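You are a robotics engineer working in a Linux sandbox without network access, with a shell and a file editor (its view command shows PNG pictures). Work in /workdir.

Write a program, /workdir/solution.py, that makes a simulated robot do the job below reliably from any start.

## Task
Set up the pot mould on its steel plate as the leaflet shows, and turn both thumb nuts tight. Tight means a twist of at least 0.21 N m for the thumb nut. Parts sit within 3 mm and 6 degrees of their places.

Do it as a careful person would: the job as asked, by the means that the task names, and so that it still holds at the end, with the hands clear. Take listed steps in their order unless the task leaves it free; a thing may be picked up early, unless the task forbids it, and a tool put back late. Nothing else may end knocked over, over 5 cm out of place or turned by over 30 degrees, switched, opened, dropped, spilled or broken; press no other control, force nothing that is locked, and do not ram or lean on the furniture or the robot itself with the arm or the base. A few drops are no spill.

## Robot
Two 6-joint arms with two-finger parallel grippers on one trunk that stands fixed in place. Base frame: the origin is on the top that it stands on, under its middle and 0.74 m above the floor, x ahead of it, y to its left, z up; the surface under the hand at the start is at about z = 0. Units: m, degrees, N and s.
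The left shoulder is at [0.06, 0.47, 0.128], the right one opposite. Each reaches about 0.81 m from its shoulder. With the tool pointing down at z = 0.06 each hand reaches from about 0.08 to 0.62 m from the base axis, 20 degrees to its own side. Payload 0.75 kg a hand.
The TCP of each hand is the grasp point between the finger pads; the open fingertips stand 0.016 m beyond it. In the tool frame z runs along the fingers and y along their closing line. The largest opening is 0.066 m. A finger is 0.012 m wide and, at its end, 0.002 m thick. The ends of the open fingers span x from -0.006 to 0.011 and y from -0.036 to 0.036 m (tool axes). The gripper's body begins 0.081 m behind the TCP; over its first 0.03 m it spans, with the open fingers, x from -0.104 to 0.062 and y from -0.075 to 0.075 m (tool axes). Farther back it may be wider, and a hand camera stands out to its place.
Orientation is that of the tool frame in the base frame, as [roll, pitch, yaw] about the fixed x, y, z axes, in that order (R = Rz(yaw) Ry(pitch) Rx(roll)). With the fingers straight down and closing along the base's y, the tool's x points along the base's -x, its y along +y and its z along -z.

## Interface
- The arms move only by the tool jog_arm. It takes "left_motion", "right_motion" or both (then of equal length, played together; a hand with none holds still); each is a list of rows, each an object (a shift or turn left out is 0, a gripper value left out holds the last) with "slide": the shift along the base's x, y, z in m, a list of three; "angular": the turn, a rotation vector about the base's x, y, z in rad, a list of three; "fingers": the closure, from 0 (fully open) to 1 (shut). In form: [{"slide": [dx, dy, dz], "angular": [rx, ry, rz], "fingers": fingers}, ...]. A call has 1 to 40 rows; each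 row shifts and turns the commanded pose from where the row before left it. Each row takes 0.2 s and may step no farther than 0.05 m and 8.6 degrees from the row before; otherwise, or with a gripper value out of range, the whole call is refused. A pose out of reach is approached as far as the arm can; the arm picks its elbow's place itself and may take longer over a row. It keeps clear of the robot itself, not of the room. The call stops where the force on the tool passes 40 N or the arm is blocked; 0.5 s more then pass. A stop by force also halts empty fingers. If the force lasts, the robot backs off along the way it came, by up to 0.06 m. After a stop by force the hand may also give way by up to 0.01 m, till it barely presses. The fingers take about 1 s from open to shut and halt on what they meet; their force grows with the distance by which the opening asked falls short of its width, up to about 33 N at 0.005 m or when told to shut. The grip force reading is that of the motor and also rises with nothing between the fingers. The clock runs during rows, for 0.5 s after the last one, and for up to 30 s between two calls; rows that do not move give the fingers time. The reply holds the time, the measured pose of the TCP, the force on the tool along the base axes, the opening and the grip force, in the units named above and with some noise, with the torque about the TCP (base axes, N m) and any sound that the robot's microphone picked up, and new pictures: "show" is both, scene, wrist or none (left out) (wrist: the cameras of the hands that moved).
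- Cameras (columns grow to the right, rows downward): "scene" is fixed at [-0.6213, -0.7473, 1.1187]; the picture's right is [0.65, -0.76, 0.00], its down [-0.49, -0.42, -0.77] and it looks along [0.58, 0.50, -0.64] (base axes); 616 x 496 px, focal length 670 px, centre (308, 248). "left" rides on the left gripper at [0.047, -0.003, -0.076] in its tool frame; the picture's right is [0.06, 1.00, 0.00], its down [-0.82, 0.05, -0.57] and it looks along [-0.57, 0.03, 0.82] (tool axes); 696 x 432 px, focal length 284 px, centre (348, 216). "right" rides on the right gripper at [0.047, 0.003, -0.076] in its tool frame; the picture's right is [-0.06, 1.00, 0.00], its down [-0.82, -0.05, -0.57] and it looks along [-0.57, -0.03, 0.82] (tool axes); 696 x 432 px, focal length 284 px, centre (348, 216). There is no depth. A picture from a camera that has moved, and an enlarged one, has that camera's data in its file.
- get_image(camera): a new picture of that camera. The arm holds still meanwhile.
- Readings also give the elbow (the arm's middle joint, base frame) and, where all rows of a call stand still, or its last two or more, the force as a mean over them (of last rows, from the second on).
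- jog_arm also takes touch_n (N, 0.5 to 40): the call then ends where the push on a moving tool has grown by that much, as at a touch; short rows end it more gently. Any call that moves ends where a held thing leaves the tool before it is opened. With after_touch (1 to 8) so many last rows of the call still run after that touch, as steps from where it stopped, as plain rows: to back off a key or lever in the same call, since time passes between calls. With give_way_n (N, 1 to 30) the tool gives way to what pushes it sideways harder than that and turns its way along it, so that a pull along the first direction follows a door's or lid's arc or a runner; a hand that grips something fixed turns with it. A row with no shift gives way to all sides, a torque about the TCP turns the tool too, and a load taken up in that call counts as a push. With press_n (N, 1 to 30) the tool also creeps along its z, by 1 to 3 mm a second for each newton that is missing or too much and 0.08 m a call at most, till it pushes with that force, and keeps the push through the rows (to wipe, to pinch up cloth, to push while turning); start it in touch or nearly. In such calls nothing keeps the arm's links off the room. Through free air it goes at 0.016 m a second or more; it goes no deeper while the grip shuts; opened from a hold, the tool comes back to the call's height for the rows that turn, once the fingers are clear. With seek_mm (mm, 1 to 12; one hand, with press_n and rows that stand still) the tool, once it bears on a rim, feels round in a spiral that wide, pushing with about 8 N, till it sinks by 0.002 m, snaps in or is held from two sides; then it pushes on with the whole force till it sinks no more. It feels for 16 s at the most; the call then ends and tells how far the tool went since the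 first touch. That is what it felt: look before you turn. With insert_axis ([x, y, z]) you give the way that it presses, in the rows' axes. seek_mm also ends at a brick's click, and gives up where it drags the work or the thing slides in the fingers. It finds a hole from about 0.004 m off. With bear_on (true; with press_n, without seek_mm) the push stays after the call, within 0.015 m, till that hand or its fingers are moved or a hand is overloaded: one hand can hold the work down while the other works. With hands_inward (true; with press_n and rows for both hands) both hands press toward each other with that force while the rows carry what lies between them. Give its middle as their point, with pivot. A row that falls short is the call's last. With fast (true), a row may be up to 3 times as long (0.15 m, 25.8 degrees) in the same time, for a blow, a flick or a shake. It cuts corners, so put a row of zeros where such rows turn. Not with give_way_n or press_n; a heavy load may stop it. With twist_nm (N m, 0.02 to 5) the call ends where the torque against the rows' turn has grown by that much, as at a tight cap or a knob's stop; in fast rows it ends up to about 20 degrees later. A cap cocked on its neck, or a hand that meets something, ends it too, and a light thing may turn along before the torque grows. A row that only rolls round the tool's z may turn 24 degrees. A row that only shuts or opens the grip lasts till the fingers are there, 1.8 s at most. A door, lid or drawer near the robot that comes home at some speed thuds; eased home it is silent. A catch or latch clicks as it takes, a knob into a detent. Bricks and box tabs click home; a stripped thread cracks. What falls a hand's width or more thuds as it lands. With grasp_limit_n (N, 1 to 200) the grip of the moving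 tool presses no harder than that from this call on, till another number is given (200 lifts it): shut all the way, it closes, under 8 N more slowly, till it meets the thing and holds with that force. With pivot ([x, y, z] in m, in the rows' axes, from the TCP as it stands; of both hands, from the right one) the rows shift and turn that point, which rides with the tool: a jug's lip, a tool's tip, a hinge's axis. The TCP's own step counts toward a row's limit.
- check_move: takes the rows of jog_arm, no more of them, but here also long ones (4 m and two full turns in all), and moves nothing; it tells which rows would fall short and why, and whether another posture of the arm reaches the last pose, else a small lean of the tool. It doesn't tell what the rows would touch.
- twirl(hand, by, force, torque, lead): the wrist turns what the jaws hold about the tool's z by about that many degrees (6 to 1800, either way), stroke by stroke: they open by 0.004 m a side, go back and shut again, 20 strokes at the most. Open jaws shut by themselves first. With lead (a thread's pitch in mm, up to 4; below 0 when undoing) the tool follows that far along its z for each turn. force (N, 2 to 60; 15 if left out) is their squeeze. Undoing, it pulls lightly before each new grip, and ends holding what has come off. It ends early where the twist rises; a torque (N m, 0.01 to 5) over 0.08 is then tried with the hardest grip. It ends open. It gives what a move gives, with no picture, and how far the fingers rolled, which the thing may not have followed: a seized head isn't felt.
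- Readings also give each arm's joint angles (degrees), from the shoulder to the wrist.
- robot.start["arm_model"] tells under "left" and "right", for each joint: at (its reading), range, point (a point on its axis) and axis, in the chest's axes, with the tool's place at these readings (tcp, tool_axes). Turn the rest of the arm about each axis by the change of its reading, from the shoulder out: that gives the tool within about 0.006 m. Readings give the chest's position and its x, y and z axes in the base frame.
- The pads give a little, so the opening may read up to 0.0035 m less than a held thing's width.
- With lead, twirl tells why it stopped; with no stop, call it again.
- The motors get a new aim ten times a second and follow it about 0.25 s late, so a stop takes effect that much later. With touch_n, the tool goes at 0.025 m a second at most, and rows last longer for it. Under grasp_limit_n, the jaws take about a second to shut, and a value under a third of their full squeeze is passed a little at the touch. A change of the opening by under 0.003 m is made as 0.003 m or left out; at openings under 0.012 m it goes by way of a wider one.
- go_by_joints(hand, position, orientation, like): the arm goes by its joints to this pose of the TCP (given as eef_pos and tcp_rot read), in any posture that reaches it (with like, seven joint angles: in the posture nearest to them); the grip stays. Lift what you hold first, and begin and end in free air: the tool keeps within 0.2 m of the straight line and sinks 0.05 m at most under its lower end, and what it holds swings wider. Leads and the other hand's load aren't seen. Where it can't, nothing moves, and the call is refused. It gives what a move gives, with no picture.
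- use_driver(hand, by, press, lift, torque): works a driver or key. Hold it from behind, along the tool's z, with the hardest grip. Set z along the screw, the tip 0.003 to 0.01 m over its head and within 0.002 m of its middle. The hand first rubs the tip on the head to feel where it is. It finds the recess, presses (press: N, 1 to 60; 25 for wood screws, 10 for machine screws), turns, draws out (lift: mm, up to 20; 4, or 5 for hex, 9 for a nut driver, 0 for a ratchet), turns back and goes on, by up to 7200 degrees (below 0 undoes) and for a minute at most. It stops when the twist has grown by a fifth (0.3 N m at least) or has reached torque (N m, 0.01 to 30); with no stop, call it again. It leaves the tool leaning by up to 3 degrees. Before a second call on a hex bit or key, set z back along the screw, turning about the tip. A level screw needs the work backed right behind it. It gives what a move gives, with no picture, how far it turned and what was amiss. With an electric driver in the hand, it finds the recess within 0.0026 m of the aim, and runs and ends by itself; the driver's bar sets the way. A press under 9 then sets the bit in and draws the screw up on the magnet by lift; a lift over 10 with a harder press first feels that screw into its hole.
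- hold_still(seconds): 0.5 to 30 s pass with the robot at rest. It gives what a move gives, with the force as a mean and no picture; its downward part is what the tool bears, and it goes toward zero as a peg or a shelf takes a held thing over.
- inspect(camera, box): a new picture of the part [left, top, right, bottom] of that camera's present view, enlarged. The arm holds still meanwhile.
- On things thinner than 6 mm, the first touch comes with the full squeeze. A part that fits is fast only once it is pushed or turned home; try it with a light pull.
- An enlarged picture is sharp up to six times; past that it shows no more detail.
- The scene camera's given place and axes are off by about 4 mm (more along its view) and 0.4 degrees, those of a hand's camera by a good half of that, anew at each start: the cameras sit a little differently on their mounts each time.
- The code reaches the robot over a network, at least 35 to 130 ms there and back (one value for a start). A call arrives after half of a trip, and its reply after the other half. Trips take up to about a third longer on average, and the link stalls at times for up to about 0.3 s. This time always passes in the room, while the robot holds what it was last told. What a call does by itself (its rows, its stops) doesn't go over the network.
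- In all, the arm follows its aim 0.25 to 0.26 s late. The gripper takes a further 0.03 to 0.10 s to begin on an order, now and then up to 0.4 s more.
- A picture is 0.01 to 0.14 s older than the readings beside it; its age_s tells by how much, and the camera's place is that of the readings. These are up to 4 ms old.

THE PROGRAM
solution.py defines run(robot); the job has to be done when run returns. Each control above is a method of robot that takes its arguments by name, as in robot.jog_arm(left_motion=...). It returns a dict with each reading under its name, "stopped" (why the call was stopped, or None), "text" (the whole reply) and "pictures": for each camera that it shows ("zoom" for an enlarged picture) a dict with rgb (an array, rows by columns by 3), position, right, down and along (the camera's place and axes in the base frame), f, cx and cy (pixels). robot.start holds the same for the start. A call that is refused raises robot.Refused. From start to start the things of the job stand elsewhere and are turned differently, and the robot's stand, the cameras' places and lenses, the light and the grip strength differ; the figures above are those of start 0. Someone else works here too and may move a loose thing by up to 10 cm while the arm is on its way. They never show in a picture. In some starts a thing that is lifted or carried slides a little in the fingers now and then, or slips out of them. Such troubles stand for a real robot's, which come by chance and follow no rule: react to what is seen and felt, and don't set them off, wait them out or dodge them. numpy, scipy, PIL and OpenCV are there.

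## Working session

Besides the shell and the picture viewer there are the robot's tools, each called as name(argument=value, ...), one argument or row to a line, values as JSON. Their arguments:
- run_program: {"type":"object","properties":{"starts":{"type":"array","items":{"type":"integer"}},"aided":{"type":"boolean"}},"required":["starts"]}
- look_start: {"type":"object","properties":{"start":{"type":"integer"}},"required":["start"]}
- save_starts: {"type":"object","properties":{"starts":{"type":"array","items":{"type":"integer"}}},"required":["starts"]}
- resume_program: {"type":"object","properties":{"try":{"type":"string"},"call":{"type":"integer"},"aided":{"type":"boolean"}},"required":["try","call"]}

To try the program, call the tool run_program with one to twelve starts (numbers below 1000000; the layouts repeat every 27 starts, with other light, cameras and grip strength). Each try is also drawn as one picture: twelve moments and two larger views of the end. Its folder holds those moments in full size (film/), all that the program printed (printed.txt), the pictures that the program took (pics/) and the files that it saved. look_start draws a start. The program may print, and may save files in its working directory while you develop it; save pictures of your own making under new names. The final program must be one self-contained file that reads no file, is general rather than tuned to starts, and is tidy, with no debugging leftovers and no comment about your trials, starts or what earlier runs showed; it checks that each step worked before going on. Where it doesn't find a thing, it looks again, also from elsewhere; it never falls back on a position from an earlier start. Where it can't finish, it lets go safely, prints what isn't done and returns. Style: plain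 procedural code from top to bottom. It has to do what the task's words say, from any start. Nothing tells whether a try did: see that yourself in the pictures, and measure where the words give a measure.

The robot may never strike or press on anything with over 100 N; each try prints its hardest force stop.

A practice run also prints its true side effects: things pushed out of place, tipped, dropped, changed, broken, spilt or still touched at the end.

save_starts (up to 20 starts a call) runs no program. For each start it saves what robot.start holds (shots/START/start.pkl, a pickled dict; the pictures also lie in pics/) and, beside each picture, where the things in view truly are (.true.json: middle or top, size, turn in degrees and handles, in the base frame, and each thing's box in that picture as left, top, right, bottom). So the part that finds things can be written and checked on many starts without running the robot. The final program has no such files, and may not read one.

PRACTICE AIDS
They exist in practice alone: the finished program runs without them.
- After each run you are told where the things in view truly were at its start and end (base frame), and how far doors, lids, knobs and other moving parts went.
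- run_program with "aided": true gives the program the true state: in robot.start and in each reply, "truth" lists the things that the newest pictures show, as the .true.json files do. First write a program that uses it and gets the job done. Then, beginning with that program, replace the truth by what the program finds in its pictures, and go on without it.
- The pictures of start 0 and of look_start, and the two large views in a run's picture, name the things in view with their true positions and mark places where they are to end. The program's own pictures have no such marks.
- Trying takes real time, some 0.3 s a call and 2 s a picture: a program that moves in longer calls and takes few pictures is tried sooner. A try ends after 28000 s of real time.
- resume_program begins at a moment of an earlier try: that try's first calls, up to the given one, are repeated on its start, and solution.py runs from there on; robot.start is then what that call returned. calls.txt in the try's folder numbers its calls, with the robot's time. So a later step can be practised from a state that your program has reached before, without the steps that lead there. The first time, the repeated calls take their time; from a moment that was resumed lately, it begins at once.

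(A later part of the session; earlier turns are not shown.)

```bash
cd /workdir && ls && wc -l src/* && cat build.sh
```

```text
__pycache__
build.sh
caldims.py
cols.pkl
cols2.pkl
cols3.pkl
dims.pkl
dv.py
ed.py
hands.pkl
lg.sh
mont.py
pics
poses.pkl
runs
shots
solution.py
src
src_bak1
src_bak2
start0
t1.py
t10.py
t11.py
t12.py
t13.py
t14.py
t15.py
t16.py
t17.py
t18.py
t19.py
t2.py
t20.py
t21.py
t22.py
t23.py
t24.py
t25.py
t26.py
t3.py
t4.py
t5.py
t6.py
t7.py
t8.py
t9.py
v
    19 src/aid.py
   180 src/arm.py
    46 src/dev.py
    34 src/dev0.py
    19 src/e1.py
    27 src/e10.py
    20 src/e11.py
    21 src/e12.py
    31 src/e13.py
    17 src/e2.py
    31 src/e3.py
    22 src/e4.py
    32 src/e5.py
     6 src/e6.py
    33 src/e7.py
    21 src/e8.py
     9 src/e9.py
   232 src/find.py
   195 src/fit.py
   141 src/geom.py
    11 src/head.py
   449 src/job.py
    36 src/kin.py
   168 src/plan.py
   165 src/room.py
   212 src/see.py
    89 src/shapes.py
    84 src/survey.py
  2350 total
#!/bin/bash
# build.sh dev|final|eN [runs/NNN_startS call]
cd /workdir/src
ALL="head.py geom.py fit.py shapes.py kin.py arm.py room.py plan.py see.py find.py survey.py job.py"
case $1 in
 dev) cat $ALL dev.py > ../solution.py;;
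 final) python3 - $ALL > ../solution.py <<'P'
import sys
print("\n\n\n".join("".join(l for l in open(f) if not l.rstrip().endswith("#DEV")).strip("\n") for f in sys.argv[1:]))
P
 ;;
 *) cat $ALL dev.py $1.py > ../solution.py;;
esac
[ -n "$2" ] && echo "RESUME=('$2',$3)" >> ../solution.py
python3 -m py_compile ../solution.py
```

```bash
cd /workdir && cat src/job.py
```

```text
# ---------------------------------------------------------------- moving one part

TIPS = np.array([(-8, 0, 16), (12, 0, 16)]) * MM
# The height over the plate's foot at which each kind first meets the mould on its way down.
ENTRY = {"core": 0.022, "long wall": 0.016, "end wall": 0.072, "collar": 0.072, "bar": 0.102, "pin": 0.086, "nut": 0.102}
# How nearly (mm) each kind has to be lined up for that, along and across itself.
AIM = {"core": (1, 1), "long wall": (0.7, 0.6), "end wall": (1, 0.4), "collar": (0.8, 0.8), "bar": (0.6, 0.6),
       "pin": (0.6, 0.6), "nut": (0.6, 0.6)}


def hang(thing, parent):
    thing["T"], thing["parent"] = (pose() if parent is None else inv(world(parent))) @ world(thing), parent


def foot_of(part):
    """The corners of the part's foot, in the frame that it hangs on."""
    x, y = 0.85 * part["shape"]["corners"][:, :2].max(0)
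    return carry(part["T"], [(-x, -y, 0), (-x, y, 0), (x, -y, 0), (x, y, 0)])


def post_watcher(arm, part, end, rise, postures):
    """Bring the other hand to where it sees the part's end from the side and is clear of these postures of the arm."""
    watcher = other_arm(arm)
    low, high = part["shape"]["corners"].min(0), part["shape"]["corners"].max(0)
    points = carry(end, [(x, 0, z) for x in (low[0], 0, high[0]) for z in (rise - 0.02, rise, rise + 0.7 * high[2])])
    heading = outward(watcher, end[:3, 3])
    if high[0] > 0.03:
        askew = (heading - yaw_of(end)) % 180 - 90
        heading -= askew - np.clip(askew, -45, 45)
    planned = [body for q in postures for body in arm_bodies(arm, q)]
    for _ in range(2):
        q = viewpoint(watcher, points, 0.27, 35, heading, standing() + planned + arm_bodies(arm))
        if q is not None and travel(watcher, q):
            return
        make_way(arm, arm_bodies(watcher))
    make_way(watcher, planned)


def take(arm, part, plan):
    """Grip the part and lift it. Tells whether the hand has it."""
    grip, planned_at = plan["T"], world(part)
    reach(arm, plan["up"][-1], FULL_OPENING)
    if not look_at_part(arm, part):
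        part["T"] = None
    if not all_in_place(arm):
        return False
    change = gap(planned_at, world(part))
    if np.linalg.norm(change[:3]) > 0.006 or np.linalg.norm(change[3:]) > 0.1:
        return False
    goal = world(part) @ grip
    depth = min(corners_of(part)[:, 2].max() - carry(goal, TIPS)[:, 2].min(), 0.012 * len(plan["up"]) - 0.03)
    top = off_part(goal, 0.012 * (len(plan["up"]) - 1))
    set_fingers(arm, plan["opening"])
    there = (slide(arm, off_part(goal, depth + 0.016), learn=1.0) and settle(arm, off_part(goal, depth + 0.006), TIPS, gauge(goal, 1.2, 0.7))
             and dip(arm, goal))
    log("  at grip", there, fmt(gap(goal, arm["hand"]["T"])))  #DEV
    if there:
        set_fingers(arm, 0)
    log("  gripped", arm["opening"], fmt(gap(goal, arm["hand"]["T"])))  #DEV
    if not there or abs(arm["opening"] - plan["width"] + 0.001) > 0.004:
        part["barred"] = part.get("barred", []) + [(arm["side"], plan["number"])]
        set_fingers(arm, plan["opening"])
        slide(arm, top)
        return False
    hang(part, arm["hand"])
    part["T"] = nudged(inv(grip), gap(inv(grip), part["T"]) * (1, 0, 1, 0, 1, 0))
    arm["held"] = part
    slide(arm, off_part(goal, 0.015), 0.004)
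    slide(arm, top, learn=1.0)
    log("  lifted", arm["opening"], fmt(gap(top, arm["hand"]["T"])))  #DEV
    return True


def lower(arm, goal, beyond=0.0015):
    """Go down to the goal, or that far beyond it, till something holds the hand up."""
    start = aimed_pose(arm)
    way = gap(start, goal)
    z, lag = start[2, 3], arm["hand"]["T"][2, 3] - start[2, 3]
    while (left := arm["hand"]["T"][2, 3] - goal[2, 3]) > -beyond:
        z -= 0.0045
        aim = nudged(start, way * min((start[2, 3] - z) / np.clip(-way[2], 1e-4, 0.015), 1))
        aim[2, 3] = z
        went = dip(arm, aim)
        behind = arm["hand"]["T"][2, 3] - z
        log("   lower", f"{(z - goal[2, 3]) * 1e3:.1f} lag {lag * 1e3:.1f}", fmt(gap(aim, arm["hand"]["T"])), CELL["reply"][arm["side"] + "_wrist_force"])  #DEV
        if not went or behind - lag > (0.004 if left < 0.004 else 0.006):
            break
        lag += np.clip(behind - lag, -0.001, 0.0005)


def let_go(arm, part, opening, rise):
    hang(part, None)
    arm["held"] = None
    start = aimed_pose(arm)
    set_fingers(arm, opening)
    slide(arm, off_part(start, 0.03), 0.004)
    slide(arm, off_part(start, rise), learn=1.0)


def look_in_hand(arm, part):
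    """Measure the held part, which may have slid or swung between the pads."""
    doubt = spread((1, 0.05, 1), (0.003, 1, 0.1)) if "wall" in part["kind"] else spread(2, 2)
    slid = pose_grid(part["T"], PAD, ranged(8, 1), [0], ranged(10, 1), [0], ranged(14, 1), [0])
    return look_at_work(arm, part, (part["T"][None], doubt), (slid, doubt))


def place_for(part, plan):
    """Where the part is to go, by what was last seen of the mould."""
    places = seats_for(part["kind"]) if plan["seated"] else [plan["end"]]
    return min(places, key=lambda place: np.linalg.norm(gap(place, plan["end"])))


def line_up(arm, part, plan, height):
    """Hold the part this high over its place, by sight."""
    allowed = gauge(plan["end"], *AIM[part["kind"]]) if plan["seated"] else gauge(plan["end"], 2.5, 2.5)
    goal = lifted(place_for(part, plan), height) @ inv(part["T"])
    slide(arm, lifted(goal, 0.01), learn=1.0)
    for attempt in range(4):
        settle(arm, goal, foot_of(part), allowed)
        look_in_hand(arm, part)
        goal = lifted(place_for(part, plan), height) @ inv(part["T"])
        miss = sideways_miss(arm, goal, foot_of(part), allowed)
        log("  line up", fmt(gap(pose(), inv(place_for(part, plan)) @ lifted(world(part), -height))), f"miss {miss:.2f}")  #DEV
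        if miss < 1.2 + 0.3 * attempt:
            break


def enter(arm, part, mouth):
    """Dip the part, lined up, into its seat, whose mouth is at this height. Tells whether its whole foot went in."""
    depth = world(part)[2, 3] - mouth + 0.0048
    for step in (depth, 0.004):
        if not dip(arm, lifted(aimed_pose(arm), -step)):
            break
        look_in_hand(arm, part)
        depths = mouth - carry(arm["hand"]["T"], foot_of(part))[:, 2]
        log("  dip", part["kind"], (depths * 1e3).round(1), fmt(gap(pose(), inv(place_for(part, {"seated": True, "end": world(part)})) @ world(part))))  #DEV
        if depths.min() > 0.003:
            return True
        if np.ptp(depths) > 0.003:
            break
    return False


def sits_at(part, place):
    """Whether the part has gone all the way down to this place."""
    off = inv(place) @ world(part)
    aside = np.linalg.norm((carry(off, part["shape"]["middle"]) - part["shape"]["middle"])[:2])
    if part["kind"] == "nut":
        return aside < 0.003 and off[2, 3] < 0.004 and lean_of(off) < 9
    corners = part["shape"]["corners"]
    return aside < 0.0035 and abs(carry(off, corners) - corners)[:, 2].max() < 0.0026 and lean_of(off) < 4


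def levelled(part, place):
    """The part's pose with the height and lean of this place."""
    middle = part["shape"]["middle"]
    T = pose(carry(part["T"], middle), turn((0, 0, gap(place, part["T"])[5])) @ place[:3, :3]) @ pose(-middle)
    return lifted(T, place[2, 3] - T[2, 3])


def push_to_rim(arm, wall, place):
    """Move the long wall outward along the floor of the recess, so that the end walls find room."""
    for _ in range(4):
        inward = carry(inv(place) @ arm["hand"]["T"], foot_of(wall))[:, 1].mean()
        log("  inward", round(inward * 1e3, 1))  #DEV
        if inward < 0:
            break
        dip(arm, pose(-place[:3, 1] * 0.002) @ aimed_pose(arm))
        look_in_hand(arm, wall)
    ease_off(arm)


def bring_down(arm, part, plan):
    """Lower the part to its place. An end wall slides down the last of its way, since a hand would tip the long walls."""
    height = 0.025 if plan["seated"] and part["kind"] == "end wall" else 0.0
    for _ in range(3):
        lower(arm, lifted(place_for(part, plan), height) @ inv(part["T"]), -0.002 if height else 0.0015)
        ease_off(arm)
        look_in_hand(arm, part)
        log("  held at", fmt(gap(pose(), inv(place_for(part, plan)) @ world(part))))  #DEV
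        if world(part)[2, 3] < plan["end"][2, 3] + 1.4 * height + 0.004:
            break
    if plan["seated"] and part["kind"] == "long wall":
        push_to_rim(arm, part, place_for(part, plan))


def put(arm, part, plan):
    """Carry the part to the plan's end and set it there."""
    kind, posted = part["kind"], other_arm(arm)["aim"]
    rise = ENTRY[kind] - plan["end"][2, 3] if plan["seated"] else 0.0
    reach(arm, plan["down"][-1])
    if other_arm(arm)["aim"] is not posted:
        post_watcher(arm, part, plan["end"], rise, [plan["down"][0]])
    look_in_hand(arm, part)
    for _ in range(10):
        line_up(arm, part, plan, rise + 0.004)
        if not plan["seated"] or enter(arm, part, ENTRY[kind]):
            break
        slide(arm, lifted(aimed_pose(arm), 0.02), 0.004)
        look_in_hand(arm, part)
    else:
        raise Failed(f"the {kind} doesn't go into its seat")
    bring_down(arm, part, plan)
    end = place_for(part, plan)
    let_go(arm, part, plan["free"], 0.012 * (len(plan["down"]) - 1))
    heights, near = np.arange(0, max(world(part)[2, 3] - end[2, 3], 0) / MM + 3), end[:3, 3]
    part["T"] = end if plan["seated"] else levelled(part, end)
    level = pose_grid(part["T"], near, ranged(2, 0.5), ranged(2, 0.5), [0], [0], [0], ranged(3, 1))
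    askew = pose_grid(part["T"], near, ranged(2, 1), ranged(2, 1), heights, [0], [0], ranged(3, 1.5))
    seen = look_at_work(arm, part, (level, UPRIGHT_SPREAD if lean_of(end) < 1 else spread(2, 2)), (askew, spread(2, 2)))
    log("  RESULT", kind, seen, sits_at(part, end), fmt(gap(pose(), inv(end) @ part["T"])), spy(part, True))  #DEV
    if not seen:
        part["T"] = None
    elif sits_at(part, end) or not plan["seated"]:
        part["T"] = end if kind == "end wall" and plan["seated"] else levelled(part, end)
        hang(part, CELL["plate"] if plan["seated"] else None)


# ---------------------------------------------------------------- turning a nut

NUT_SEAT, NUT_RISE, THREAD_PITCH = 0.086, 0.04, 0.00125
NUT_TWIST = 0.33


def hand_on_nut(nut, heading, tilt, height):
    middle = np.r_[world(nut)[:2, 3], height + (16 + 0.02 * abs(tilt)) * MM]
    return pose(middle) @ spin("z", heading) @ spin("y", tilt) @ spin("x", 180) @ pose((0, 0, -PAD[2]))


def plan_strokes(nut):
    """The hand, its tilt and the range of its headings for turning the nut."""
    bodies, gripper, options = standing(nut), gripper_balls(FULL_OPENING), []
    for side, tilt in itertools.product(ARMS, TILTS):
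        sweep = []
        for heading in range(0, 720, 5):
            low, high = (reachable(side, hand_on_nut(nut, heading, tilt, NUT_SEAT + rise)) for rise in (0, NUT_RISE))
            usable = low is not None and high is not None and room_at(side, low, gripper, bodies) > 0.002
            if sweep and (not usable or abs(low - sweep[-1][1]).max() > 0.5):
                span = sweep[-1][0] - sweep[0][0]
                if span >= 50:
                    cost = (tilt / 25) ** 2 + 2 / (span // 45) + np.mean([strain(q) for _, q in sweep])
                    options.append((cost, side, tilt, sweep[0][0], sweep[-1][0]))
                sweep = []
            if usable:
                sweep.append((heading, low))
    if not options:
        raise Failed("no hand can turn the nut")
    return min(options)[1:]


def look_at_nut(arm, nut):
    guesses = pose_grid(nut["T"], nut["T"][:3, 3], [0], [0], ranged(6, 1), [0], [0], ranged(21, 3))
    if not look_at_work(arm, nut, (guesses, spread((0.05, 0.05, 2), (0.003, 0.003, 4)))):
        nut.update(T=None, parent=None)
        raise Failed("a nut isn't on its stud")


def swing(arm, nut, tilt, start, stop, rise=0.0, **stops):
    """Lead the hand round the nut's axis from one heading to another, on the nut or this far over it."""
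    height, shares = world(nut)[2, 3], np.linspace(0, 1, int(abs(stop - start) / 10) + 2)[1:]
    sink = THREAD_PITCH * max(start - stop, 0) / 360
    poses = [hand_on_nut(nut, start + (stop - start) * k, tilt, max(height - sink * k, NUT_SEAT) + rise) for k in shares]
    return move(arm, [joints_to(arm, T) for T in poses], 0.03 if rise else 0.012, 0.0, turning=bool(tilt or rise), **stops)


def grip_nut(arm, nut, heading, tilt):
    """Come down on the nut and grip it by two flats. Tells whether the fingers have it so."""
    goal = hand_on_nut(nut, heading, tilt, world(nut)[2, 3])
    slide(arm, lifted(goal, 0.024), learn=1.0)
    if not settle(arm, lifted(goal, 0.014), TIPS, gauge(goal, 0.8, 1)) or not dip(arm, goal):
        return False
    if not tilt:
        arm["way"] = np.zeros(6)
        move(arm, [joints_to(arm, goal)], learn=0.0, turning=False)
    set_fingers(arm, 0)
    log("   nut gripped", arm["opening"], fmt(gap(goal, arm["hand"]["T"])))  #DEV
    return abs(arm["opening"] - GRIPS["nut"][0]["width"] + 0.0008) < 0.0012


def twist_home(arm, nut, tilt, heading, last, running):
    """Turn the nut in small steps while the wrist's twist grows. Gives the heading and whether it got tight."""
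    width, twists = arm["opening"], [0]
    while heading - 2 >= last and len(twists) < 25:
        swing(arm, nut, tilt, heading, heading - 2)
        heading -= 2
        twists.append(-arm["twist"] - running)
        log("   twist", round(heading), round(twists[-1], 2), arm["opening"], fmt(gap(hand_on_nut(nut, heading, tilt, world(nut)[2, 3]), arm["hand"]["T"])))  #DEV
        if min(twists[-2:]) > NUT_TWIST or (arm["opening"] > width + 0.0004 and max(twists) > 0.8 * NUT_TWIST):
            return heading, True
    return heading, False


def tighten(nut):
    """Turn the nut down its stud, stroke by stroke, till the wrist feels it tight."""
    side, tilt, last, first = plan_strokes(nut)
    log("PLAN tighten", side, tilt, last, first)  #DEV
    arm, running, near, tight, heading = ARMS[side], [0.1], False, False, first
    above = reachable(side, hand_on_nut(nut, first, tilt, NUT_SEAT + NUT_RISE))
    sweep = [reachable(side, hand_on_nut(nut, heading, tilt, NUT_SEAT)) for heading in range(last, first + 1, 5)]
    post_watcher(arm, nut, world(nut), 0, [above] + sweep[::5] + sweep[-1:])
    reach(arm, above, FULL_OPENING)
    for _ in range(12 + 3000 // (first - last - 25)):
        look_at_nut(arm, nut)
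        height, start = world(nut)[2, 3], first - (first - yaw_of(world(nut)) - 22.5) % 45
        log("  nut at", round(height * 1e3, 1), round(yaw_of(world(nut))), spy(nut))  #DEV
        if tight and height < NUT_SEAT + 0.0012:
            nut["tight"] = True
            log("  RESULT tighten", fmt(gap(pose(), nut["T"])), spy(nut, True))  #DEV
            return
        swing(arm, nut, tilt, heading, start, NUT_SEAT + NUT_RISE - height)
        heading, tight = start, False
        if grip_nut(arm, nut, start, tilt):
            if near:
                heading, tight = twist_home(arm, nut, tilt, start, last, np.median(running))
                near = heading - 2 < last and -arm["twist"] > np.median(running) + 0.1
            else:
                near = not swing(arm, nut, tilt, start, last, twist_nm=0.15)
                running += [-arm["twist"]] * (not near)
                heading = last + (yaw_of(arm["hand"]["T"]) - last + 10) % 360 - 10
                log("   stroke", round(start), round(heading), near, round(-arm["twist"], 2), arm["opening"], fmt(gap(hand_on_nut(nut, heading, tilt, height), arm["hand"]["T"])))  #DEV
        set_fingers(arm, FULL_OPENING)
        height = max(height - THREAD_PITCH * (start - heading) / 360, NUT_SEAT)
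        nut["T"] = inv(CELL["plate"]["T"]) @ flat(*world(nut)[:2, 3], heading - 22.5, height)
        slide(arm, hand_on_nut(nut, heading, tilt, NUT_SEAT + NUT_RISE), 0.006)
    raise Failed("a nut doesn't come tight")


# ---------------------------------------------------------------- the job

ORDER = ("core", "long wall", "end wall", "collar", "bar", "pin", "nut")
SEATS = {"core": [flat(0, 0, yaw, 0.01) for yaw in (0, 180)],
         "long wall": [spin("z", yaw) @ flat(0, -0.0462, 0, 0.01) for yaw in (0, 180)],
         "collar": [flat(0, 0, yaw, 0.0395) for yaw in (0, 180)],
         "bar": [flat(0, 0, yaw, 0.072) for yaw in (0, 180)],
         "pin": [flat(x, 0, yaw, 0.0435) for x in (-0.026, 0.026) for yaw in range(0, 360, 30)],
         "nut": [flat(x, 0, yaw, 0.094) for x in (-0.108, 0.108) for yaw in range(0, 360, 45)]}


def seated(kind):
    return [thing for thing in THINGS if thing["kind"] == kind and thing["parent"] is CELL["plate"]]


def groove_seats():
    """The end walls' places between the grooves of the long walls, as these stand."""
    grooves = np.array([sorted(carry(wall["T"], [(-0.066, 0.004, 0.04), (0.066, 0.004, 0.04)]).tolist())
                        for wall in seated("long wall")])
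    return [flat(*(a + b)[:2] / 2, np.degrees(np.arctan2(*(b - a)[1::-1])) + yaw, 0.01)
            for a, b in zip(*grooves) for yaw in (0, 180)]


def seats_for(kind):
    """The free seats for this kind, in the base frame."""
    seats = groove_seats() if kind == "end wall" else SEATS[kind]
    return [CELL["plate"]["T"] @ seat for seat in seats
            if all(np.linalg.norm(gap(seat, thing["T"])[:2]) > 0.02 for thing in seated(kind))]


def install(parts):
    """Make the next move that brings one of these parts to its seat."""
    kind = parts[0]["kind"]
    plans = [(plan_move(part, seats_for(kind)), part) for part in parts]
    plans = [(plan, part) for plan, part in plans if plan]
    if not plans:
        raise Failed(f"no hand can bring the {kind} to its seat")
    plan, part = min(plans, key=lambda pair: pair[0]["cost"])
    arm = ARMS[plan["side"]]
    log("PLAN", kind, plan["side"], "seated" if plan["seated"] else "transfer", f"tilt {180 - lean_of(plan['T']):.0f} cost {plan['cost']:.1f}", world(part)[:3, 3].round(3), plan["end"][:3, 3].round(3))  #DEV
    rise = ENTRY[kind] - plan["end"][2, 3] if plan["seated"] else 0
    post_watcher(arm, part, plan["end"], rise, [plan[way][k] for way in ("up", "down") for k in (0, -1)])
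    origin = world(part)
    if take(arm, part, plan):
        try:
            put(arm, part, plan)
        except Failed:
            if arm["held"]:
                back_out(arm)
                put(arm, part, dict(plan, end=origin, down=plan["up"], free=plan["opening"], seated=False))
            raise


def back_out(arm):
    """Take the hand straight up, with what it holds, over all the parts."""
    if not arm["held"]:
        set_fingers(arm, min(arm["opening"] + 0.008, FULL_OPENING))
    lowest = corners_of(*arm["fingers"].values(), *[arm["held"]] * bool(arm["held"]))[:, 2].min()
    for rise in np.arange(OVER_PARTS - lowest, 0, -0.02):
        if reachable(arm["side"], off_part(aimed_pose(arm), rise)) is not None:
            slide(arm, off_part(aimed_pose(arm), rise), 0.005)
            break


def next_step():
    """Do the next thing that the job needs. Tells whether there was one."""
    if not all(known(thing) for thing in THINGS):
        survey()
    loose = [thing for kind in ORDER for thing in THINGS if thing["kind"] == kind and thing["parent"] is None]
    slack = [thing for thing in seated("nut") if not thing.get("tight")]
    if slack:
        tighten(slack[0])
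    elif loose:
        install([thing for thing in loose if thing["kind"] == loose[0]["kind"]])
    return bool(slack or loose)


def assemble():
    setbacks = 0
    for _ in range(70):
        checkpoint()  #DEV
        try:
            if not next_step():
                return
        except Dropped as drop:
            arm = drop.args[0]
            log("DROP", arm["held"]["kind"], world(arm["held"])[:3, 3].round(3))  #DEV
            arm["held"].update(T=None, parent=None)
            arm["held"] = None
            back_out(arm)
        except Failed as trouble:  #DEV
            log("SETBACK", trouble)  #DEV
            setbacks += 1
            if setbacks > 2 or any(arm["held"] for arm in ARMS.values()):
                raise
            for arm in ARMS.values():
                back_out(arm)
    raise Failed("the parts don't stay in their seats")


def run(robot):
    start = robot.start
    THINGS[:] = [dict(node(None, SHAPES[kind]), kind=kind) for kind in KINDS]
    CELL.update({"robot": robot, "fixtures": node(pose(), FIXTURES), "plate": THINGS[0], "sightings": [],
                 "floor": OVER_ALL, "back limit": 0.9})
    ARMS.update({side: new_arm(side, start) for side in SHOULDER})
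    cameras = {"scene": node(camera_pose(start["pictures"]["scene"])), **{side: ARMS[side]["camera"] for side in ARMS}}
    CELL["lenses"] = {name: make_view(start["pictures"][name], cameras[name]) for name in cameras}
    try:
        views = first_look()
        for arm in ARMS.values():
            make_way(other_arm(arm), arm_bodies(arm))
            views += calibrate(arm)
        log("calibrated", CELL["misfit"], CELL["plate"]["T"][:3, 3].round(4), yaw_of(CELL["plate"]["T"]), [np.degrees(a["errors"][:6]).round(1) for a in ARMS.values()])  #DEV
        fit_thing(views, THINGS[1], 24, loose=True)
        CELL["back limit"] = corners_of(THINGS[1])[:, 0].max()
        del views
        survey(3)
        assemble()
    except Failed as trouble:
        print("Not done:", trouble)
        log("FAILED", trouble)  #DEV
```

```bash
cd /workdir && cat src/survey.py src/find.py src/room.py
```

```text
# ---------------------------------------------------------------- getting to know the table

KINDS = ("plate", "leaflet", "collar", "core", "end wall", "end wall", "bar", "holder", "long wall", "long wall",
         "pin", "pin", "nut", "nut")
TABLE = np.array([(x, y, z) for x in (-0.15, 0.65) for y in (-0.45, 0.55) for z in (0, 0.1)])
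OVER_ALL, OVER_PARTS = 0.28, 0.12
LOOKOUTS = ((45, 90), (45, -90), (45, 0), (10, 0), (85, 0), (80, 90), (15, -90), (105, -60), (60, 45))


def first_look():
    """Find the plate and the leaflet with the hands high over everything. Gives the views."""
    plate, leaflet = THINGS[:2]
    views = []
    for arm in ARMS.values():
        drawn_in = np.where([0, 1, 1, 0, 1, 0], raised(arm, 0), arm["q"])
        move(arm, eased(arm["q"], drawn_in))
    for inward in (40, 65, 15, 85):
        arrived = [arm for arm in ARMS.values() if travel(arm, raised(arm, inward))]
        scene, shots = snapshot(snap("scene", TABLE)), [snap(arm["side"]) for arm in arrived]
        for arm, shot in zip(arrived, shots):
            fit_mount(arm, [shot])
        for view in [scene] + [snapshot(shot) for shot in shots]:
            if CELL["sightings"] or find(plate, [view], roughly=view is not scene):
                views += [view for arm, shot in zip(arrived, shots) for view in sight_plate(arm, shot, 9)]
            if CELL["sightings"]:
                break
        views.append(scene)
        if CELL["sightings"] and find_leaflet(leaflet, views):
            CELL["back limit"], CELL["floor"] = corners_of(leaflet)[:, 0].max(), OVER_PARTS
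            return views
    raise Failed("the plate and the leaflet can't be made out")


def align_scene():
    """Find how the scene camera really stands from the plate and the leaflet in its view."""
    plate, leaflet, camera = *THINGS[:2], CELL["lenses"]["scene"]["camera"]
    view, given, place = snap("scene", corners_of(plate, leaflet)), camera["T"], leaflet["T"]
    angles, bodies = ranged(1.2, 0.15), all_bodies()[1:]
    grid = pose_grid(pose(), given[:3, 3], [0], [0], [0], angles, angles, angles[::2])
    camera["T"] = inv(grid[edge_scores(view, plate, bodies, grid @ plate["T"], 2, 150)[0].argmax()]) @ given
    free = [(camera, given, spread(6, 0.5)), (leaflet, place, spread((4, 4, 0.1), (0.05, 0.05, 1)))]
    _, share, count = fit([view], [plate, leaflet], bodies, free, [8, 5, 3, 2])
    log("scene", fmt(gap(given, camera["T"])), share.round(2), count)  #DEV
    keep(view, [plate, leaflet], "scene")  #DEV
    if share[0] < 0.65 or count[0] < 100:
        camera["T"], leaflet["T"] = given, place


def look_round(inward, roll):
    """Views of the table by both hands, from high up."""
    arrived = [arm for arm in ARMS.values() if travel(arm, raised(arm, inward, roll=roll), FULL_OPENING)]
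    return [snapshot(snap(arm["side"])) for arm in arrived]


def survey(least=1):
    """Find the things whose places aren't known, from at least so many lookouts and from more if it takes them."""
    CELL["floor"], views = OVER_PARTS, []
    for count, (inward, roll) in enumerate(LOOKOUTS, 1):
        views += look_round(inward, roll)
        if count == 1 and least > 1:
            align_scene()
        if count % 3 == 1:
            views.append(snapshot(snap("scene", TABLE)))
        for thing in THINGS if count >= least else ():
            if thing["T"] is None and find(thing, views):
                log("SURVEY", count, thing["kind"], fmt(gap(pose(), thing["T"])))  #DEV
        if all(thing["T"] is not None for thing in THINGS):
            CELL["floor"] = 0.0
            return
    raise Failed("not found: " + ", ".join(thing["kind"] for thing in THINGS if thing["T"] is None))


def all_in_place(arm):
    """Whether the loose things in the hand's view still stand where they did. The places of others are forgotten."""
    view, shifts = snapshot(snap(arm["side"])), ranged(16, 4)
    for thing in standing(*THINGS[:2])[1:]:
        if thing["parent"] is None:
            poses = pose_grid(thing["T"], np.zeros(3), shifts, shifts, [0], [0], [0], [0])
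            scores, areas = colour_scores([view], [colour_map(view, thing, True)], thing["shape"], poses)
            if areas.min() > 0 and (scores / areas).max() < -0.4:
                log("MOVED", thing["kind"], (scores / areas).max(), areas.mean() * 1e4)  #DEV
                keep(view, [thing], "moved")  #DEV
                thing["T"] = None
    return all(thing["T"] is not None for thing in THINGS)
# ---------------------------------------------------------------- finding things by colour and outline
# A colour is log(red / green), log(blue / green) and log(green), each less that of the table.

COLOURS = {
    "table": ((-0.03, -0.05, -0.15), (0.03, 0.05, 0.15)),
    "leaflet": ((-0.17, 0.07, -1.3), (-0.01, 0.32, 0.8)),
    "plate": ((-0.18, 0.17, -0.7), (-0.07, 0.33, -0.15)),
    "collar": ((0.33, -0.16, -1.7), (0.95, 0.25, -0.35)),
    "core": ((0.17, -0.6, -1.3), (0.65, -0.12, 0.05)),
    "end wall": ((-0.8, 0.31, -1.3), (-0.14, 0.9, 0.15)),
    "bar": ((0.095, -0.27, -1.5), (0.3, 0.07, -0.33)),
    "holder": ((0.05, -0.24, -1.0), (0.18, -0.08, 0.14)),
    "long wall": ((-0.14, 0.07, -0.22), (-0.02, 0.26, 0.5)),
    "pin": ((-0.06, -1.4, -0.7), (0.2, -0.35, 0.45)),
    "nut": ((-0.16, -0.03, -1.7), (0.05, 0.31, -0.5)),
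}
RANDOM = np.random.default_rng(1)


def points_at(view, pixels, height):
    """Where the rays through these pixels come down to this height, or are 3 m long."""
    T = world(view["camera"])
    rays = np.c_[(pixels - view["centre"]) / view["f"], np.ones(len(pixels))] @ T[:3, :3].T
    return T[:3, 3] + rays * np.minimum((T[2, 3] - height) / np.maximum(-rays[:, 2], 1e-6), 3)[:, None]


def ground_in(view):
    """Where the rays through every fourth pixel meet the table's plane."""
    columns, rows = view["size"] // 4
    return points_at(view, (np.mgrid[:columns, :rows].T.reshape(-1, 2) + 0.5) * view["size"] / (columns, rows) - 0.5, 0)


def full_mask(view, coarse, margin=0):
    mask = cv2.resize(np.uint8(coarse).reshape(view["size"][::-1] // 4), tuple(view["size"]), interpolation=cv2.INTER_NEAREST)
    return cv2.dilate(mask, np.ones((2 * margin + 1,) * 2, np.uint8)) > 0


def covered_by(view, bodies, margin):
    """The mask of the pixels that show these bodies, or lie within the margin of them."""
    return full_mask(view, hidden(world(view["camera"])[:3, 3], ground_in(view), bodies), margin)


def within_cell(points):
    return (points[:, 0] > -0.25) & (points[:, 0] < CELL["back limit"]) & (abs(points[:, 1]) < SIDE_LIMIT)


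def colours_in(view):
    """Each pixel's colour, in thousandths, against that of the table nearby."""
    if "colours" not in view:
        red, green, blue = cv2.split(np.log(cv2.GaussianBlur(np.float32(view["rgb"]), (0, 0), 0.8) + 12))
        colour, ground = cv2.merge([red - green, blue - green, green]), ground_in(view)
        view["screened"], view["table"] = covered_by(view, view["robot"], 4), full_mask(view, within_cell(ground))
        small, usable = colour[::4, ::4], (view["table"] & ~view["screened"])[::4, ::4]
        warm = small[usable & (abs(small - (0.13, -0.3, 5.1)) < (0.12, 0.2, 0.9)).all(2)]
        warm = warm[warm[:, 1] <= np.percentile(warm[:, 1], 70)] if len(warm) > 50 else [(0.13, -0.3, 5.1)]
        table = np.median(warm, 0)
        for tolerance, blur in (((0.045, 0.075, 0.6), 25), ((0.035, 0.06, 0.3), 9)):
            wood = np.float32((abs(small - table) < tolerance).all(2) & usable)[..., None]
            share = cv2.GaussianBlur(wood, (0, 0), blur)[..., None]
            table = (cv2.GaussianBlur(small * wood, (0, 0), blur) + 0.01 * table) / (share + 0.01)
        view["colours"] = np.int16(1000 * (colour - cv2.resize(np.float32(table), tuple(view["size"]))))
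    return view["colours"]


def has_colour(view, kind):
    low, high = (tuple(int(1000 * value) for value in corner) for corner in COLOURS[kind])
    return (cv2.inRange(colours_in(view), low, high) > 0) & ~view["screened"]


def colour_fit(view, kind):
    """For each pixel 1 if it has this kind's colour, -1 if it has the table's, and else a little under 0."""
    own, table = has_colour(view, kind), has_colour(view, "table")
    return np.float32(1.15) * own - np.float32(0.85) * (table & ~own) - np.float32(0.15) * ~view["screened"]


def colour_map(view, thing, on_others):
    """The colour's fit where no other thing accounts for it. With on_others the thing may lie on those of other colours."""
    match, others = colour_fit(view, thing["kind"]), standing(thing)[1:]
    alike = [other for other in others if not on_others or other["kind"] in ("leaflet", thing["kind"])]
    match = np.where(covered_by(view, others, 1), np.maximum(match, 0), match) if on_others else match
    return match * (view["table"] & ~covered_by(view, alike, 2))


def colour_scores(views, maps, shape, poses):
    """For each pose the area of the thing's colour that it covers, less a share of that round it, and its area in view."""
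    scores, areas = np.zeros(len(poses)), np.zeros(len(poses))
    skin, faces, count = shape["skin"], shape["faces"], len(shape["skin"])
    points = np.float32(np.c_[np.r_[skin, skin + 0.5 * (skin - skin.mean(0))], np.ones(2 * count)].T)
    for view, match in zip(views, maps):
        seen = inv(world(view["camera"]))[:3] @ poses
        eyes = -(seen[:, None, :, 3] @ seen[:, :, :3])[:, 0]
        facing = np.maximum(eyes @ faces.T - (faces * skin).sum(1), 0) / np.linalg.norm(eyes - skin.mean(0), axis=1)[:, None]
        x, y, z = (np.float32(seen[:, k]) @ points for k in range(3))
        scale, (cx, cy) = np.float32(view["f"]) / np.maximum(z, 1e-3), np.float32(view["centre"])
        values = cv2.remap(match, cx + x * scale, cy + y * scale, cv2.INTER_LINEAR)
        scores += (facing * (values[:, :count] - 0.7 * np.maximum(values[:, count:], 0))).sum(1)
        areas += (facing * (values[:, :count] != 0)).sum(1)
    return scores / 0.7, areas


def on_table(poses, shape):
    """The poses, raised or lowered till the shape touches the table."""
    poses[:, 2, 3] = -(poses[:, 2, :3] @ shape["corners"].T).min(1)
    return poses


def likely_poses(views, maps, thing, fallen):
    """A few poses in which the thing best covers patches of its colour: upright on the table, or fallen anyhow."""
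    shape, seeds = thing["shape"], []
    middle = shape["skin"].mean(0)
    rests = np.array(resting_turns() if fallen else [pose()])
    for view, match in zip(views, maps):
        pixels = np.argwhere(match > 0.3)[:, ::-1]
        count = min(8 * len(pixels), (9000 if fallen else 6000) // len(views))
        if count:
            poses = rests[RANDOM.integers(len(rests), size=count)]
            poses[:, :3, :3] = turn(np.outer(RANDOM.uniform(0, 2 * np.pi, count), (0, 0, 1))) @ poses[:, :3, :3]
            offsets = (on_table(poses, shape)[:, :3, :3] @ RANDOM.choice(shape["skin"], count)[..., None])[..., 0]
            poses[:, 2, 3] += fallen * RANDOM.choice([0, 0, 0.016, 0.04, 0.07], count)
            centres = points_at(view, pixels[RANDOM.integers(len(pixels), size=count)], poses[:, 2, 3] + offsets[:, 2])
            poses[:, :3, 3] = centres - offsets
            seeds.append(poses)
    if not seeds:
        return []
    seeds = np.concatenate(seeds)
    best = []
    for T in seeds[np.argsort(-colour_scores(views, maps, shape, seeds)[0])][:600]:
        apart = [np.linalg.norm(carry(T, middle) - carry(other, middle)) > 0.8 * shape["radius"] for other in best]
        if len(best) < 12 and apart.count(False) < (4 if fallen else 2):
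            best.append(T)
    best = np.array(best)
    for scale in 0.72 ** np.arange(11):
        sigma = scale * np.r_[0.3 * shape["radius"] * np.array([1, 1, 0.5 * fallen]), 0.25 * fallen, 0.25 * fallen, 0.3]
        d = RANDOM.normal(size=(len(best), 60, 6)) * sigma * RANDOM.integers(2, size=(len(best), 60, 6))
        d[:, 0] = 0
        poses, d = np.repeat(best, 60, 0), d.reshape(-1, 6)
        centres = poses[:, :3, :3] @ middle + poses[:, :3, 3] + d[:, :3]
        poses[:, :3, :3] = turn(d[:, 3:]) @ poses[:, :3, :3]
        poses[:, :3, 3] = centres - poses[:, :3, :3] @ middle
        poses[:, 2, 3] = np.maximum(poses[:, 2, 3], on_table(poses.copy(), shape)[:, 2, 3])
        scores = colour_scores(views, maps, shape, poses)[0].reshape(len(best), 60)
        best = poses[np.arange(len(best)) * 60 + scores.argmax(1)]
    scores, areas = colour_scores(views, maps, shape, best)
    log("   likely", thing["kind"], (scores * 1e4).round(1), (scores / (areas + 1e-9)).round(2))  #DEV
    return [best[k] for k in np.argsort(-scores) if scores[k] > max(0.12 * areas[k], 0.25 * scores.max(), 1e-5)]


def resting_turns():
    return [spin("x", angle) for angle in (0, 90, 180, 270)] + [spin("y", angle) for angle in (90, 270)]


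def look_alikes(thing):
    """The poses in which the thing shows about the same patch of colour as in its own."""
    kind, T = thing["kind"], thing["T"]
    middle, upright = thing["shape"]["skin"].mean(0), lean_of(T) < 2
    if kind == "pin" and not upright:
        head = carry(T, middle)
        return [pose(head) @ spin("z", yaw) @ spin("y", lean) @ pose(-middle) for yaw in range(0, 360, 12) for lean in (85, 0)[:1 + (yaw == 0)]]
    turns = [pose()]
    if kind == "long wall":
        turns += [spin("z", 180)]
    if kind == "nut":
        turns += [spin("z", 15), spin("z", 30)]
    if kind not in ("collar", "bar", "pin") and not upright:
        turns += [spin("x", 180) @ other for other in turns]
    middle = middle * (0, 0, 1)
    return [T @ pose(middle) @ other @ pose(-middle) for other in turns]


def fit_thing(views, thing, reach, tilts=False, loose=False):
    """Fit the thing's outline from about reach mm off. Gives the share of it that was matched and the number of points.

    With tilts it needn't stand flat on the table; with loose the cameras may be some degrees off."""
    bodies, views = standing()[1:], [dict(view, camera=node(world(view["camera"]))) for view in views]
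    turns = ranged(1, 1 / 3) * min(12, np.degrees(reach * MM / thing["shape"]["radius"]))
    search_near(views, thing, ranged(reach, min(reach / 4, 4)), turns, bodies)
    doubt = spread((reach, reach, 4 if tilts else 0.1), (6 if tilts else 0.05,) * 2 + (5,))
    free = [(thing, thing["T"], doubt)] + [(view["camera"], view["camera"]["T"], spread(4, 1)) for view in views if loose]
    _, share, count = fit(views, [thing], bodies, free, [r for r in (12, 8, 5, 3, 2, 1.3) if r <= 0.7 * reach + 1])
    return share[0], count[0]


def find(thing, views, fallen=False, roughly=False):
    """Look for the thing in these views and note its pose. Roughly, the cameras may be some degrees off."""
    thing["T"], shape = None, thing["shape"]
    maps = [colour_map(view, thing, fallen) for view in views]
    best, tried = (0, None), []
    for guess in likely_poses(views, maps, thing, fallen):
        if any(np.linalg.norm(gap(guess, other) * (1, 1, 1, 0.03, 0.03, 0.03)) < 0.004 for other in tried) or len(tried) > 5:
            continue
        tried.append(guess)
        sizes = [colour_scores([view], [match], shape, guess[None])[1][0] * view["f"] / np.linalg.norm(gap(world(view["camera"]), guess)[:3])
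                 for view, match in zip(views, maps)]
        near = [views[k] for k in np.argsort(sizes)[-4:]]
        thing["T"] = guess
        for thing["T"] in look_alikes(thing):
            share, count = fit_thing(near, thing, max(6, 60 * shape["radius"] * (1 + roughly)), fallen, True)
            score, area = colour_scores(views, maps, shape, thing["T"][None])
            log("    try", thing["kind"], fmt(gap(pose(), thing["T"])), round(share, 2), count, (score / (area + 1e-9)).round(2))  #DEV
            if share > 0.45 + 4 / (count + 1) and score[0] > 0.05 * area[0] and share ** 3 * count > best[0]:
                best = share ** 3 * count, thing["T"]
        if best[1] is not None and not fallen:
            break
    thing["T"] = best[1]
    return best[1] is not None


def find_leaflet(leaflet, views):
    """Look for the leaflet, which stands facing the robot: first for its printed face, then for its outline and ruled lines."""
    face = np.array([on_board(x, up) for x in np.linspace(-190, 190, 12) for up in np.linspace(20, 280, 7)]) * MM
    beside = np.array([on_board(x, up) for x in (-245, 245) for up in np.linspace(40, 280, 7)]
                      + [on_board(x, up) for x in np.linspace(-190, 190, 12) for up in (-25, 330)]) * MM
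    grid = pose_grid(flat(0.55, 0, -90), (0.55, 0, 0), ranged(300, 15), ranged(450, 15), [0], [0], [0], ranged(12, 12))
    scores = np.zeros(len(grid))
    for view in views:
        paper = np.float32(has_colour(view, "leaflet"))
        printed = cv2.blur(np.float32(edge_field(view, 2).max(0) > 128), (15, 15))
        match = np.minimum(cv2.blur(paper, (15, 15)) / 0.3, printed / 0.25).clip(0, 1) - 0.5
        match = cv2.copyMakeBorder((match * ~view["screened"])[1:-1, 1:-1], 1, 1, 1, 1, cv2.BORDER_CONSTANT)
        scores += sample(match, project(view, carry_all(grid, face))[0]).mean(1)
        scores -= sample(np.maximum(match, 0), project(view, carry_all(grid, beside))[0]).mean(1)
    best, tried = (0, None), []
    for T in grid[np.argsort(-scores)[:60]]:
        if len(tried) < 3 and all(np.linalg.norm(gap(T, other)[:3]) > 0.04 for other in tried):
            tried.append(T)
            leaflet["T"] = T
            share, count = fit_thing(views, leaflet, 32, loose=True)
            log("    leaflet", fmt(gap(pose(), T)), fmt(gap(pose(), leaflet["T"])), round(share, 2), count)  #DEV
            if share > max(0.5, best[0]) and count > 150:
                best = share, leaflet["T"]
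    leaflet["T"] = best[1]
    return best[1] is not None
# ---------------------------------------------------------------- keeping clear
# The moving arm is covered by balls (x, y, z, radius), which are tried against the shapes.

LOWEST_JOINTS = np.radians([-165, -90, 42, -115, 14, -166])
HIGHEST_JOINTS = np.radians([165, 63, 160, 115, 119, 166])
LEVERS = np.array([0.55, 0.55, 0.45, 0.22, 0.28, 0.13])
SIDE_LIMIT = 0.6
TRAVEL_ROOM = 0.016


def balls(xs, ys, zs, radius):
    return np.array([(x, y, z, radius) for x in xs for y in ys for z in zs], float) * MM


UPPER_ARM_BALLS = np.r_[balls([0], [-30, 30], [160, 205, 250, 297], 27), balls([58], [-30, 30], [297], 27)]
FOREARM_BALLS = balls([0], [0], [50, 100, 150, 200, 250, 300], 50)
HAND_BALLS = np.r_[balls([-20, 20], [-58, -20, 20, 58], [-97, -120], 21), balls([0], [0], [-160], 48),
                   balls([-58, -84], [-7, 7], [-99, -127], 25), balls([47], [0], [-90], 21)]
FINGER_BALLS = MM * np.array([(x, y, 15 - d, 1) for d in (0, 7, 14, 22, 31, 42, 56, 75)
                              for x in np.linspace(max(min(-5, -0.39 * d), -30), min(10 + 0.26 * d, 32), 3)
                              for y in (1, min(1 + 0.38 * d, 27))])


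def moved_balls(T, some):
    return np.c_[carry(T, some[:, :3]), some[:, 3]]


def gripper_balls(opening):
    finger = FINGER_BALLS + (0, opening / 2, 0, 0)
    return np.r_[HAND_BALLS, finger, finger * (1, -1, 1, 1)]


def load_balls(shape, in_hand):
    points = np.r_[shape["corners"][::2], shape["points"][::8]]
    return moved_balls(in_hand, np.c_[points, np.zeros(len(points))])


def arm_bodies(arm, q=None):
    """The arm's shapes with its load, as it stands or at these joints."""
    frames = joint_frames(arm["side"], arm["q"] if q is None else q)
    bodies = [arm["hand"], *arm["fingers"].values()] + ([arm["held"]] if arm["held"] else [])
    if q is not None:
        bodies = [node(frames[6] @ inv(arm["hand"]["T"]) @ world(body), body["shape"]) for body in bodies]
    return bodies + [node(frames[1], UPPER_ARM_SHAPE), node(frames[2], FOREARM_SHAPE)]


def known(thing):
    return thing["T"] is not None and (thing["parent"] is None or known(thing["parent"]))


def standing(*but):
    """The fixtures and all known things that no hand holds."""
    left_out = [arm["held"] for arm in ARMS.values()] + list(but)
    return [CELL["fixtures"]] + [t for t in THINGS if known(t) and not any(t is u for u in left_out)]


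def room_between(some, bodies):
    """The least distance of the balls from the bodies, up to 5 cm."""
    least = 0.05
    for body in bodies:
        shape = body["shape"]
        p = carry(inv(world(body)), some[:, :3])
        near = np.linalg.norm(p - shape["middle"], axis=1) - some[:, 3] < shape["radius"] + least
        if near.any():
            depth = p[near] @ shape["planes"][:, :3].T + shape["planes"][:, 3]
            least = min(least, (np.maximum.reduceat(depth, shape["firsts"], 1).min(1) - some[near, 3]).min())
    return least


def room_at(side, q, tool_balls, bodies, spare=0.0):
    """How far the arm keeps from the bodies (less the spare), the table, the room's walls and itself."""
    frames = joint_frames(side, q)
    upper, tool = moved_balls(frames[1], UPPER_ARM_BALLS), moved_balls(frames[6], tool_balls)
    some = np.r_[upper, moved_balls(frames[2], FOREARM_BALLS), tool]
    table = (some[:, 2] - some[:, 3])[len(upper):] - CELL["floor"]
    walls = np.minimum(SIDE_LIMIT - some[:, 1], CELL["back limit"] - some[:, 0]) - some[:, 3]
    return min(room_between(some, bodies) - spare, 3 * table.min(), walls.min() + TRAVEL_ROOM,
               room_between(tool, [node(frames[1], UPPER_ARM_SHAPE)]), room_between(tool[tool[:, 3] > 0], [GUARD]))


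def reachable(side, T):
    """The joints for this tool pose if they are well within their ranges, else None."""
    q = joints_for(side, T)
    return q if q is not None and (q > LOWEST_JOINTS).all() and (q < HIGHEST_JOINTS).all() else None


def carried_balls(arm):
    held = arm["held"]
    some = gripper_balls(arm["opening"])
    return some if held is None else np.r_[some, load_balls(held["shape"], held["T"])]


def route(arm, goal):
    """Joints to pass through on a clear way to the goal, or None."""
    side, start, some = arm["side"], arm["q"], carried_balls(arm)
    bodies = standing() + arm_bodies(other_arm(arm))
    tight = [(q, room_at(side, q, some, bodies) - 0.003) for q in (start, goal)]

    def length(*stops):
        return np.linalg.norm(np.diff(stops, axis=0) * LEVERS, axis=1).sum()

    def clear(q):
        needed = min([TRAVEL_ROOM] + [room + 0.15 * length(q, end) for end, room in tight])
        return room_at(side, q, some, bodies) >= needed

    def open_between(a, b):
        shares = np.linspace(0, 1, int(length(a, b) / 0.014) + 2)
        return all(clear(a + (b - a) * share) for k in range(4) for share in shares[(2 + k) % 4::4])

    if open_between(start, goal):
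        return [goal]
    random = np.random.default_rng(0)
    vias = start + random.uniform(-0.1, 1.1, (260, 1)) * (goal - start)
    vias += random.normal(size=(260, 6)) * random.uniform(0.1, 0.7, (260, 1)) + (0, -0.1, -0.15, 0, 0, 0)
    from_start, to_goal = [], []
    for via in sorted(np.clip(vias, LOWEST_JOINTS, HIGHEST_JOINTS), key=lambda q: length(start, q, goal)):
        if not clear(via):
            continue
        leaves, arrives = open_between(start, via), open_between(via, goal)
        if leaves and arrives:
            return [via, goal]
        from_start += [via] * leaves
        to_goal += [via] * arrives
    pairs = sorted(((a, b) for a in from_start for b in to_goal), key=lambda pair: length(start, *pair, goal))
    return next(([a, b, goal] for a, b in pairs[:150] if open_between(a, b)), None)


def eased(a, b):
    return [a + (b - a) * t * t * (3 - 2 * t) for t in np.linspace(0, 1, 8)[1:]]


def travel(arm, goal, opening=None):
    """Go to these joints by a clear way. Tells whether the arm got there."""
    arm["trim"] = pose()
    update_arm(arm)
    for _ in range(3):
        stops = route(arm, goal)
        if stops is None:
            log("  no route", arm["side"], np.degrees(arm["q"]).round(), np.degrees(goal).round())  #DEV
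            return False
        if move(arm, [q for a, b in zip([arm["q"]] + stops, stops) for q in eased(a, b)], opening=opening):
            return True
    return False


def raised(arm, inward, shoulder=-18, elbow=85, bend=105, roll=0):
    """The joints of a posture high over the table, swung inward by this many degrees."""
    return np.radians([-inward if arm["side"] == "left" else inward, shoulder, elbow, 0, bend, roll])


def make_way(arm, bodies):
    """Take the arm to a resting posture clear of these bodies."""
    for angles in itertools.product((15, 0, 35, -20), (-18, -5, -35), (85, 65, 105), (105, 70)):
        q = raised(arm, *angles)
        if room_at(arm["side"], q, carried_balls(arm), standing() + bodies, 0.025) >= TRAVEL_ROOM and travel(arm, q):
            return
    raise Failed(f"the {arm['side']} arm finds no clear way")


def reach(arm, goal, opening=None):
    """Go to these joints, if need be after the other arm has made way."""
    if not travel(arm, goal, opening):
        make_way(other_arm(arm), [body for q in np.linspace(arm["q"], goal, 4) for body in arm_bodies(arm, q)])
        if not travel(arm, goal, opening):
            raise Failed(f"the {arm['side']} arm finds no clear way")
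```

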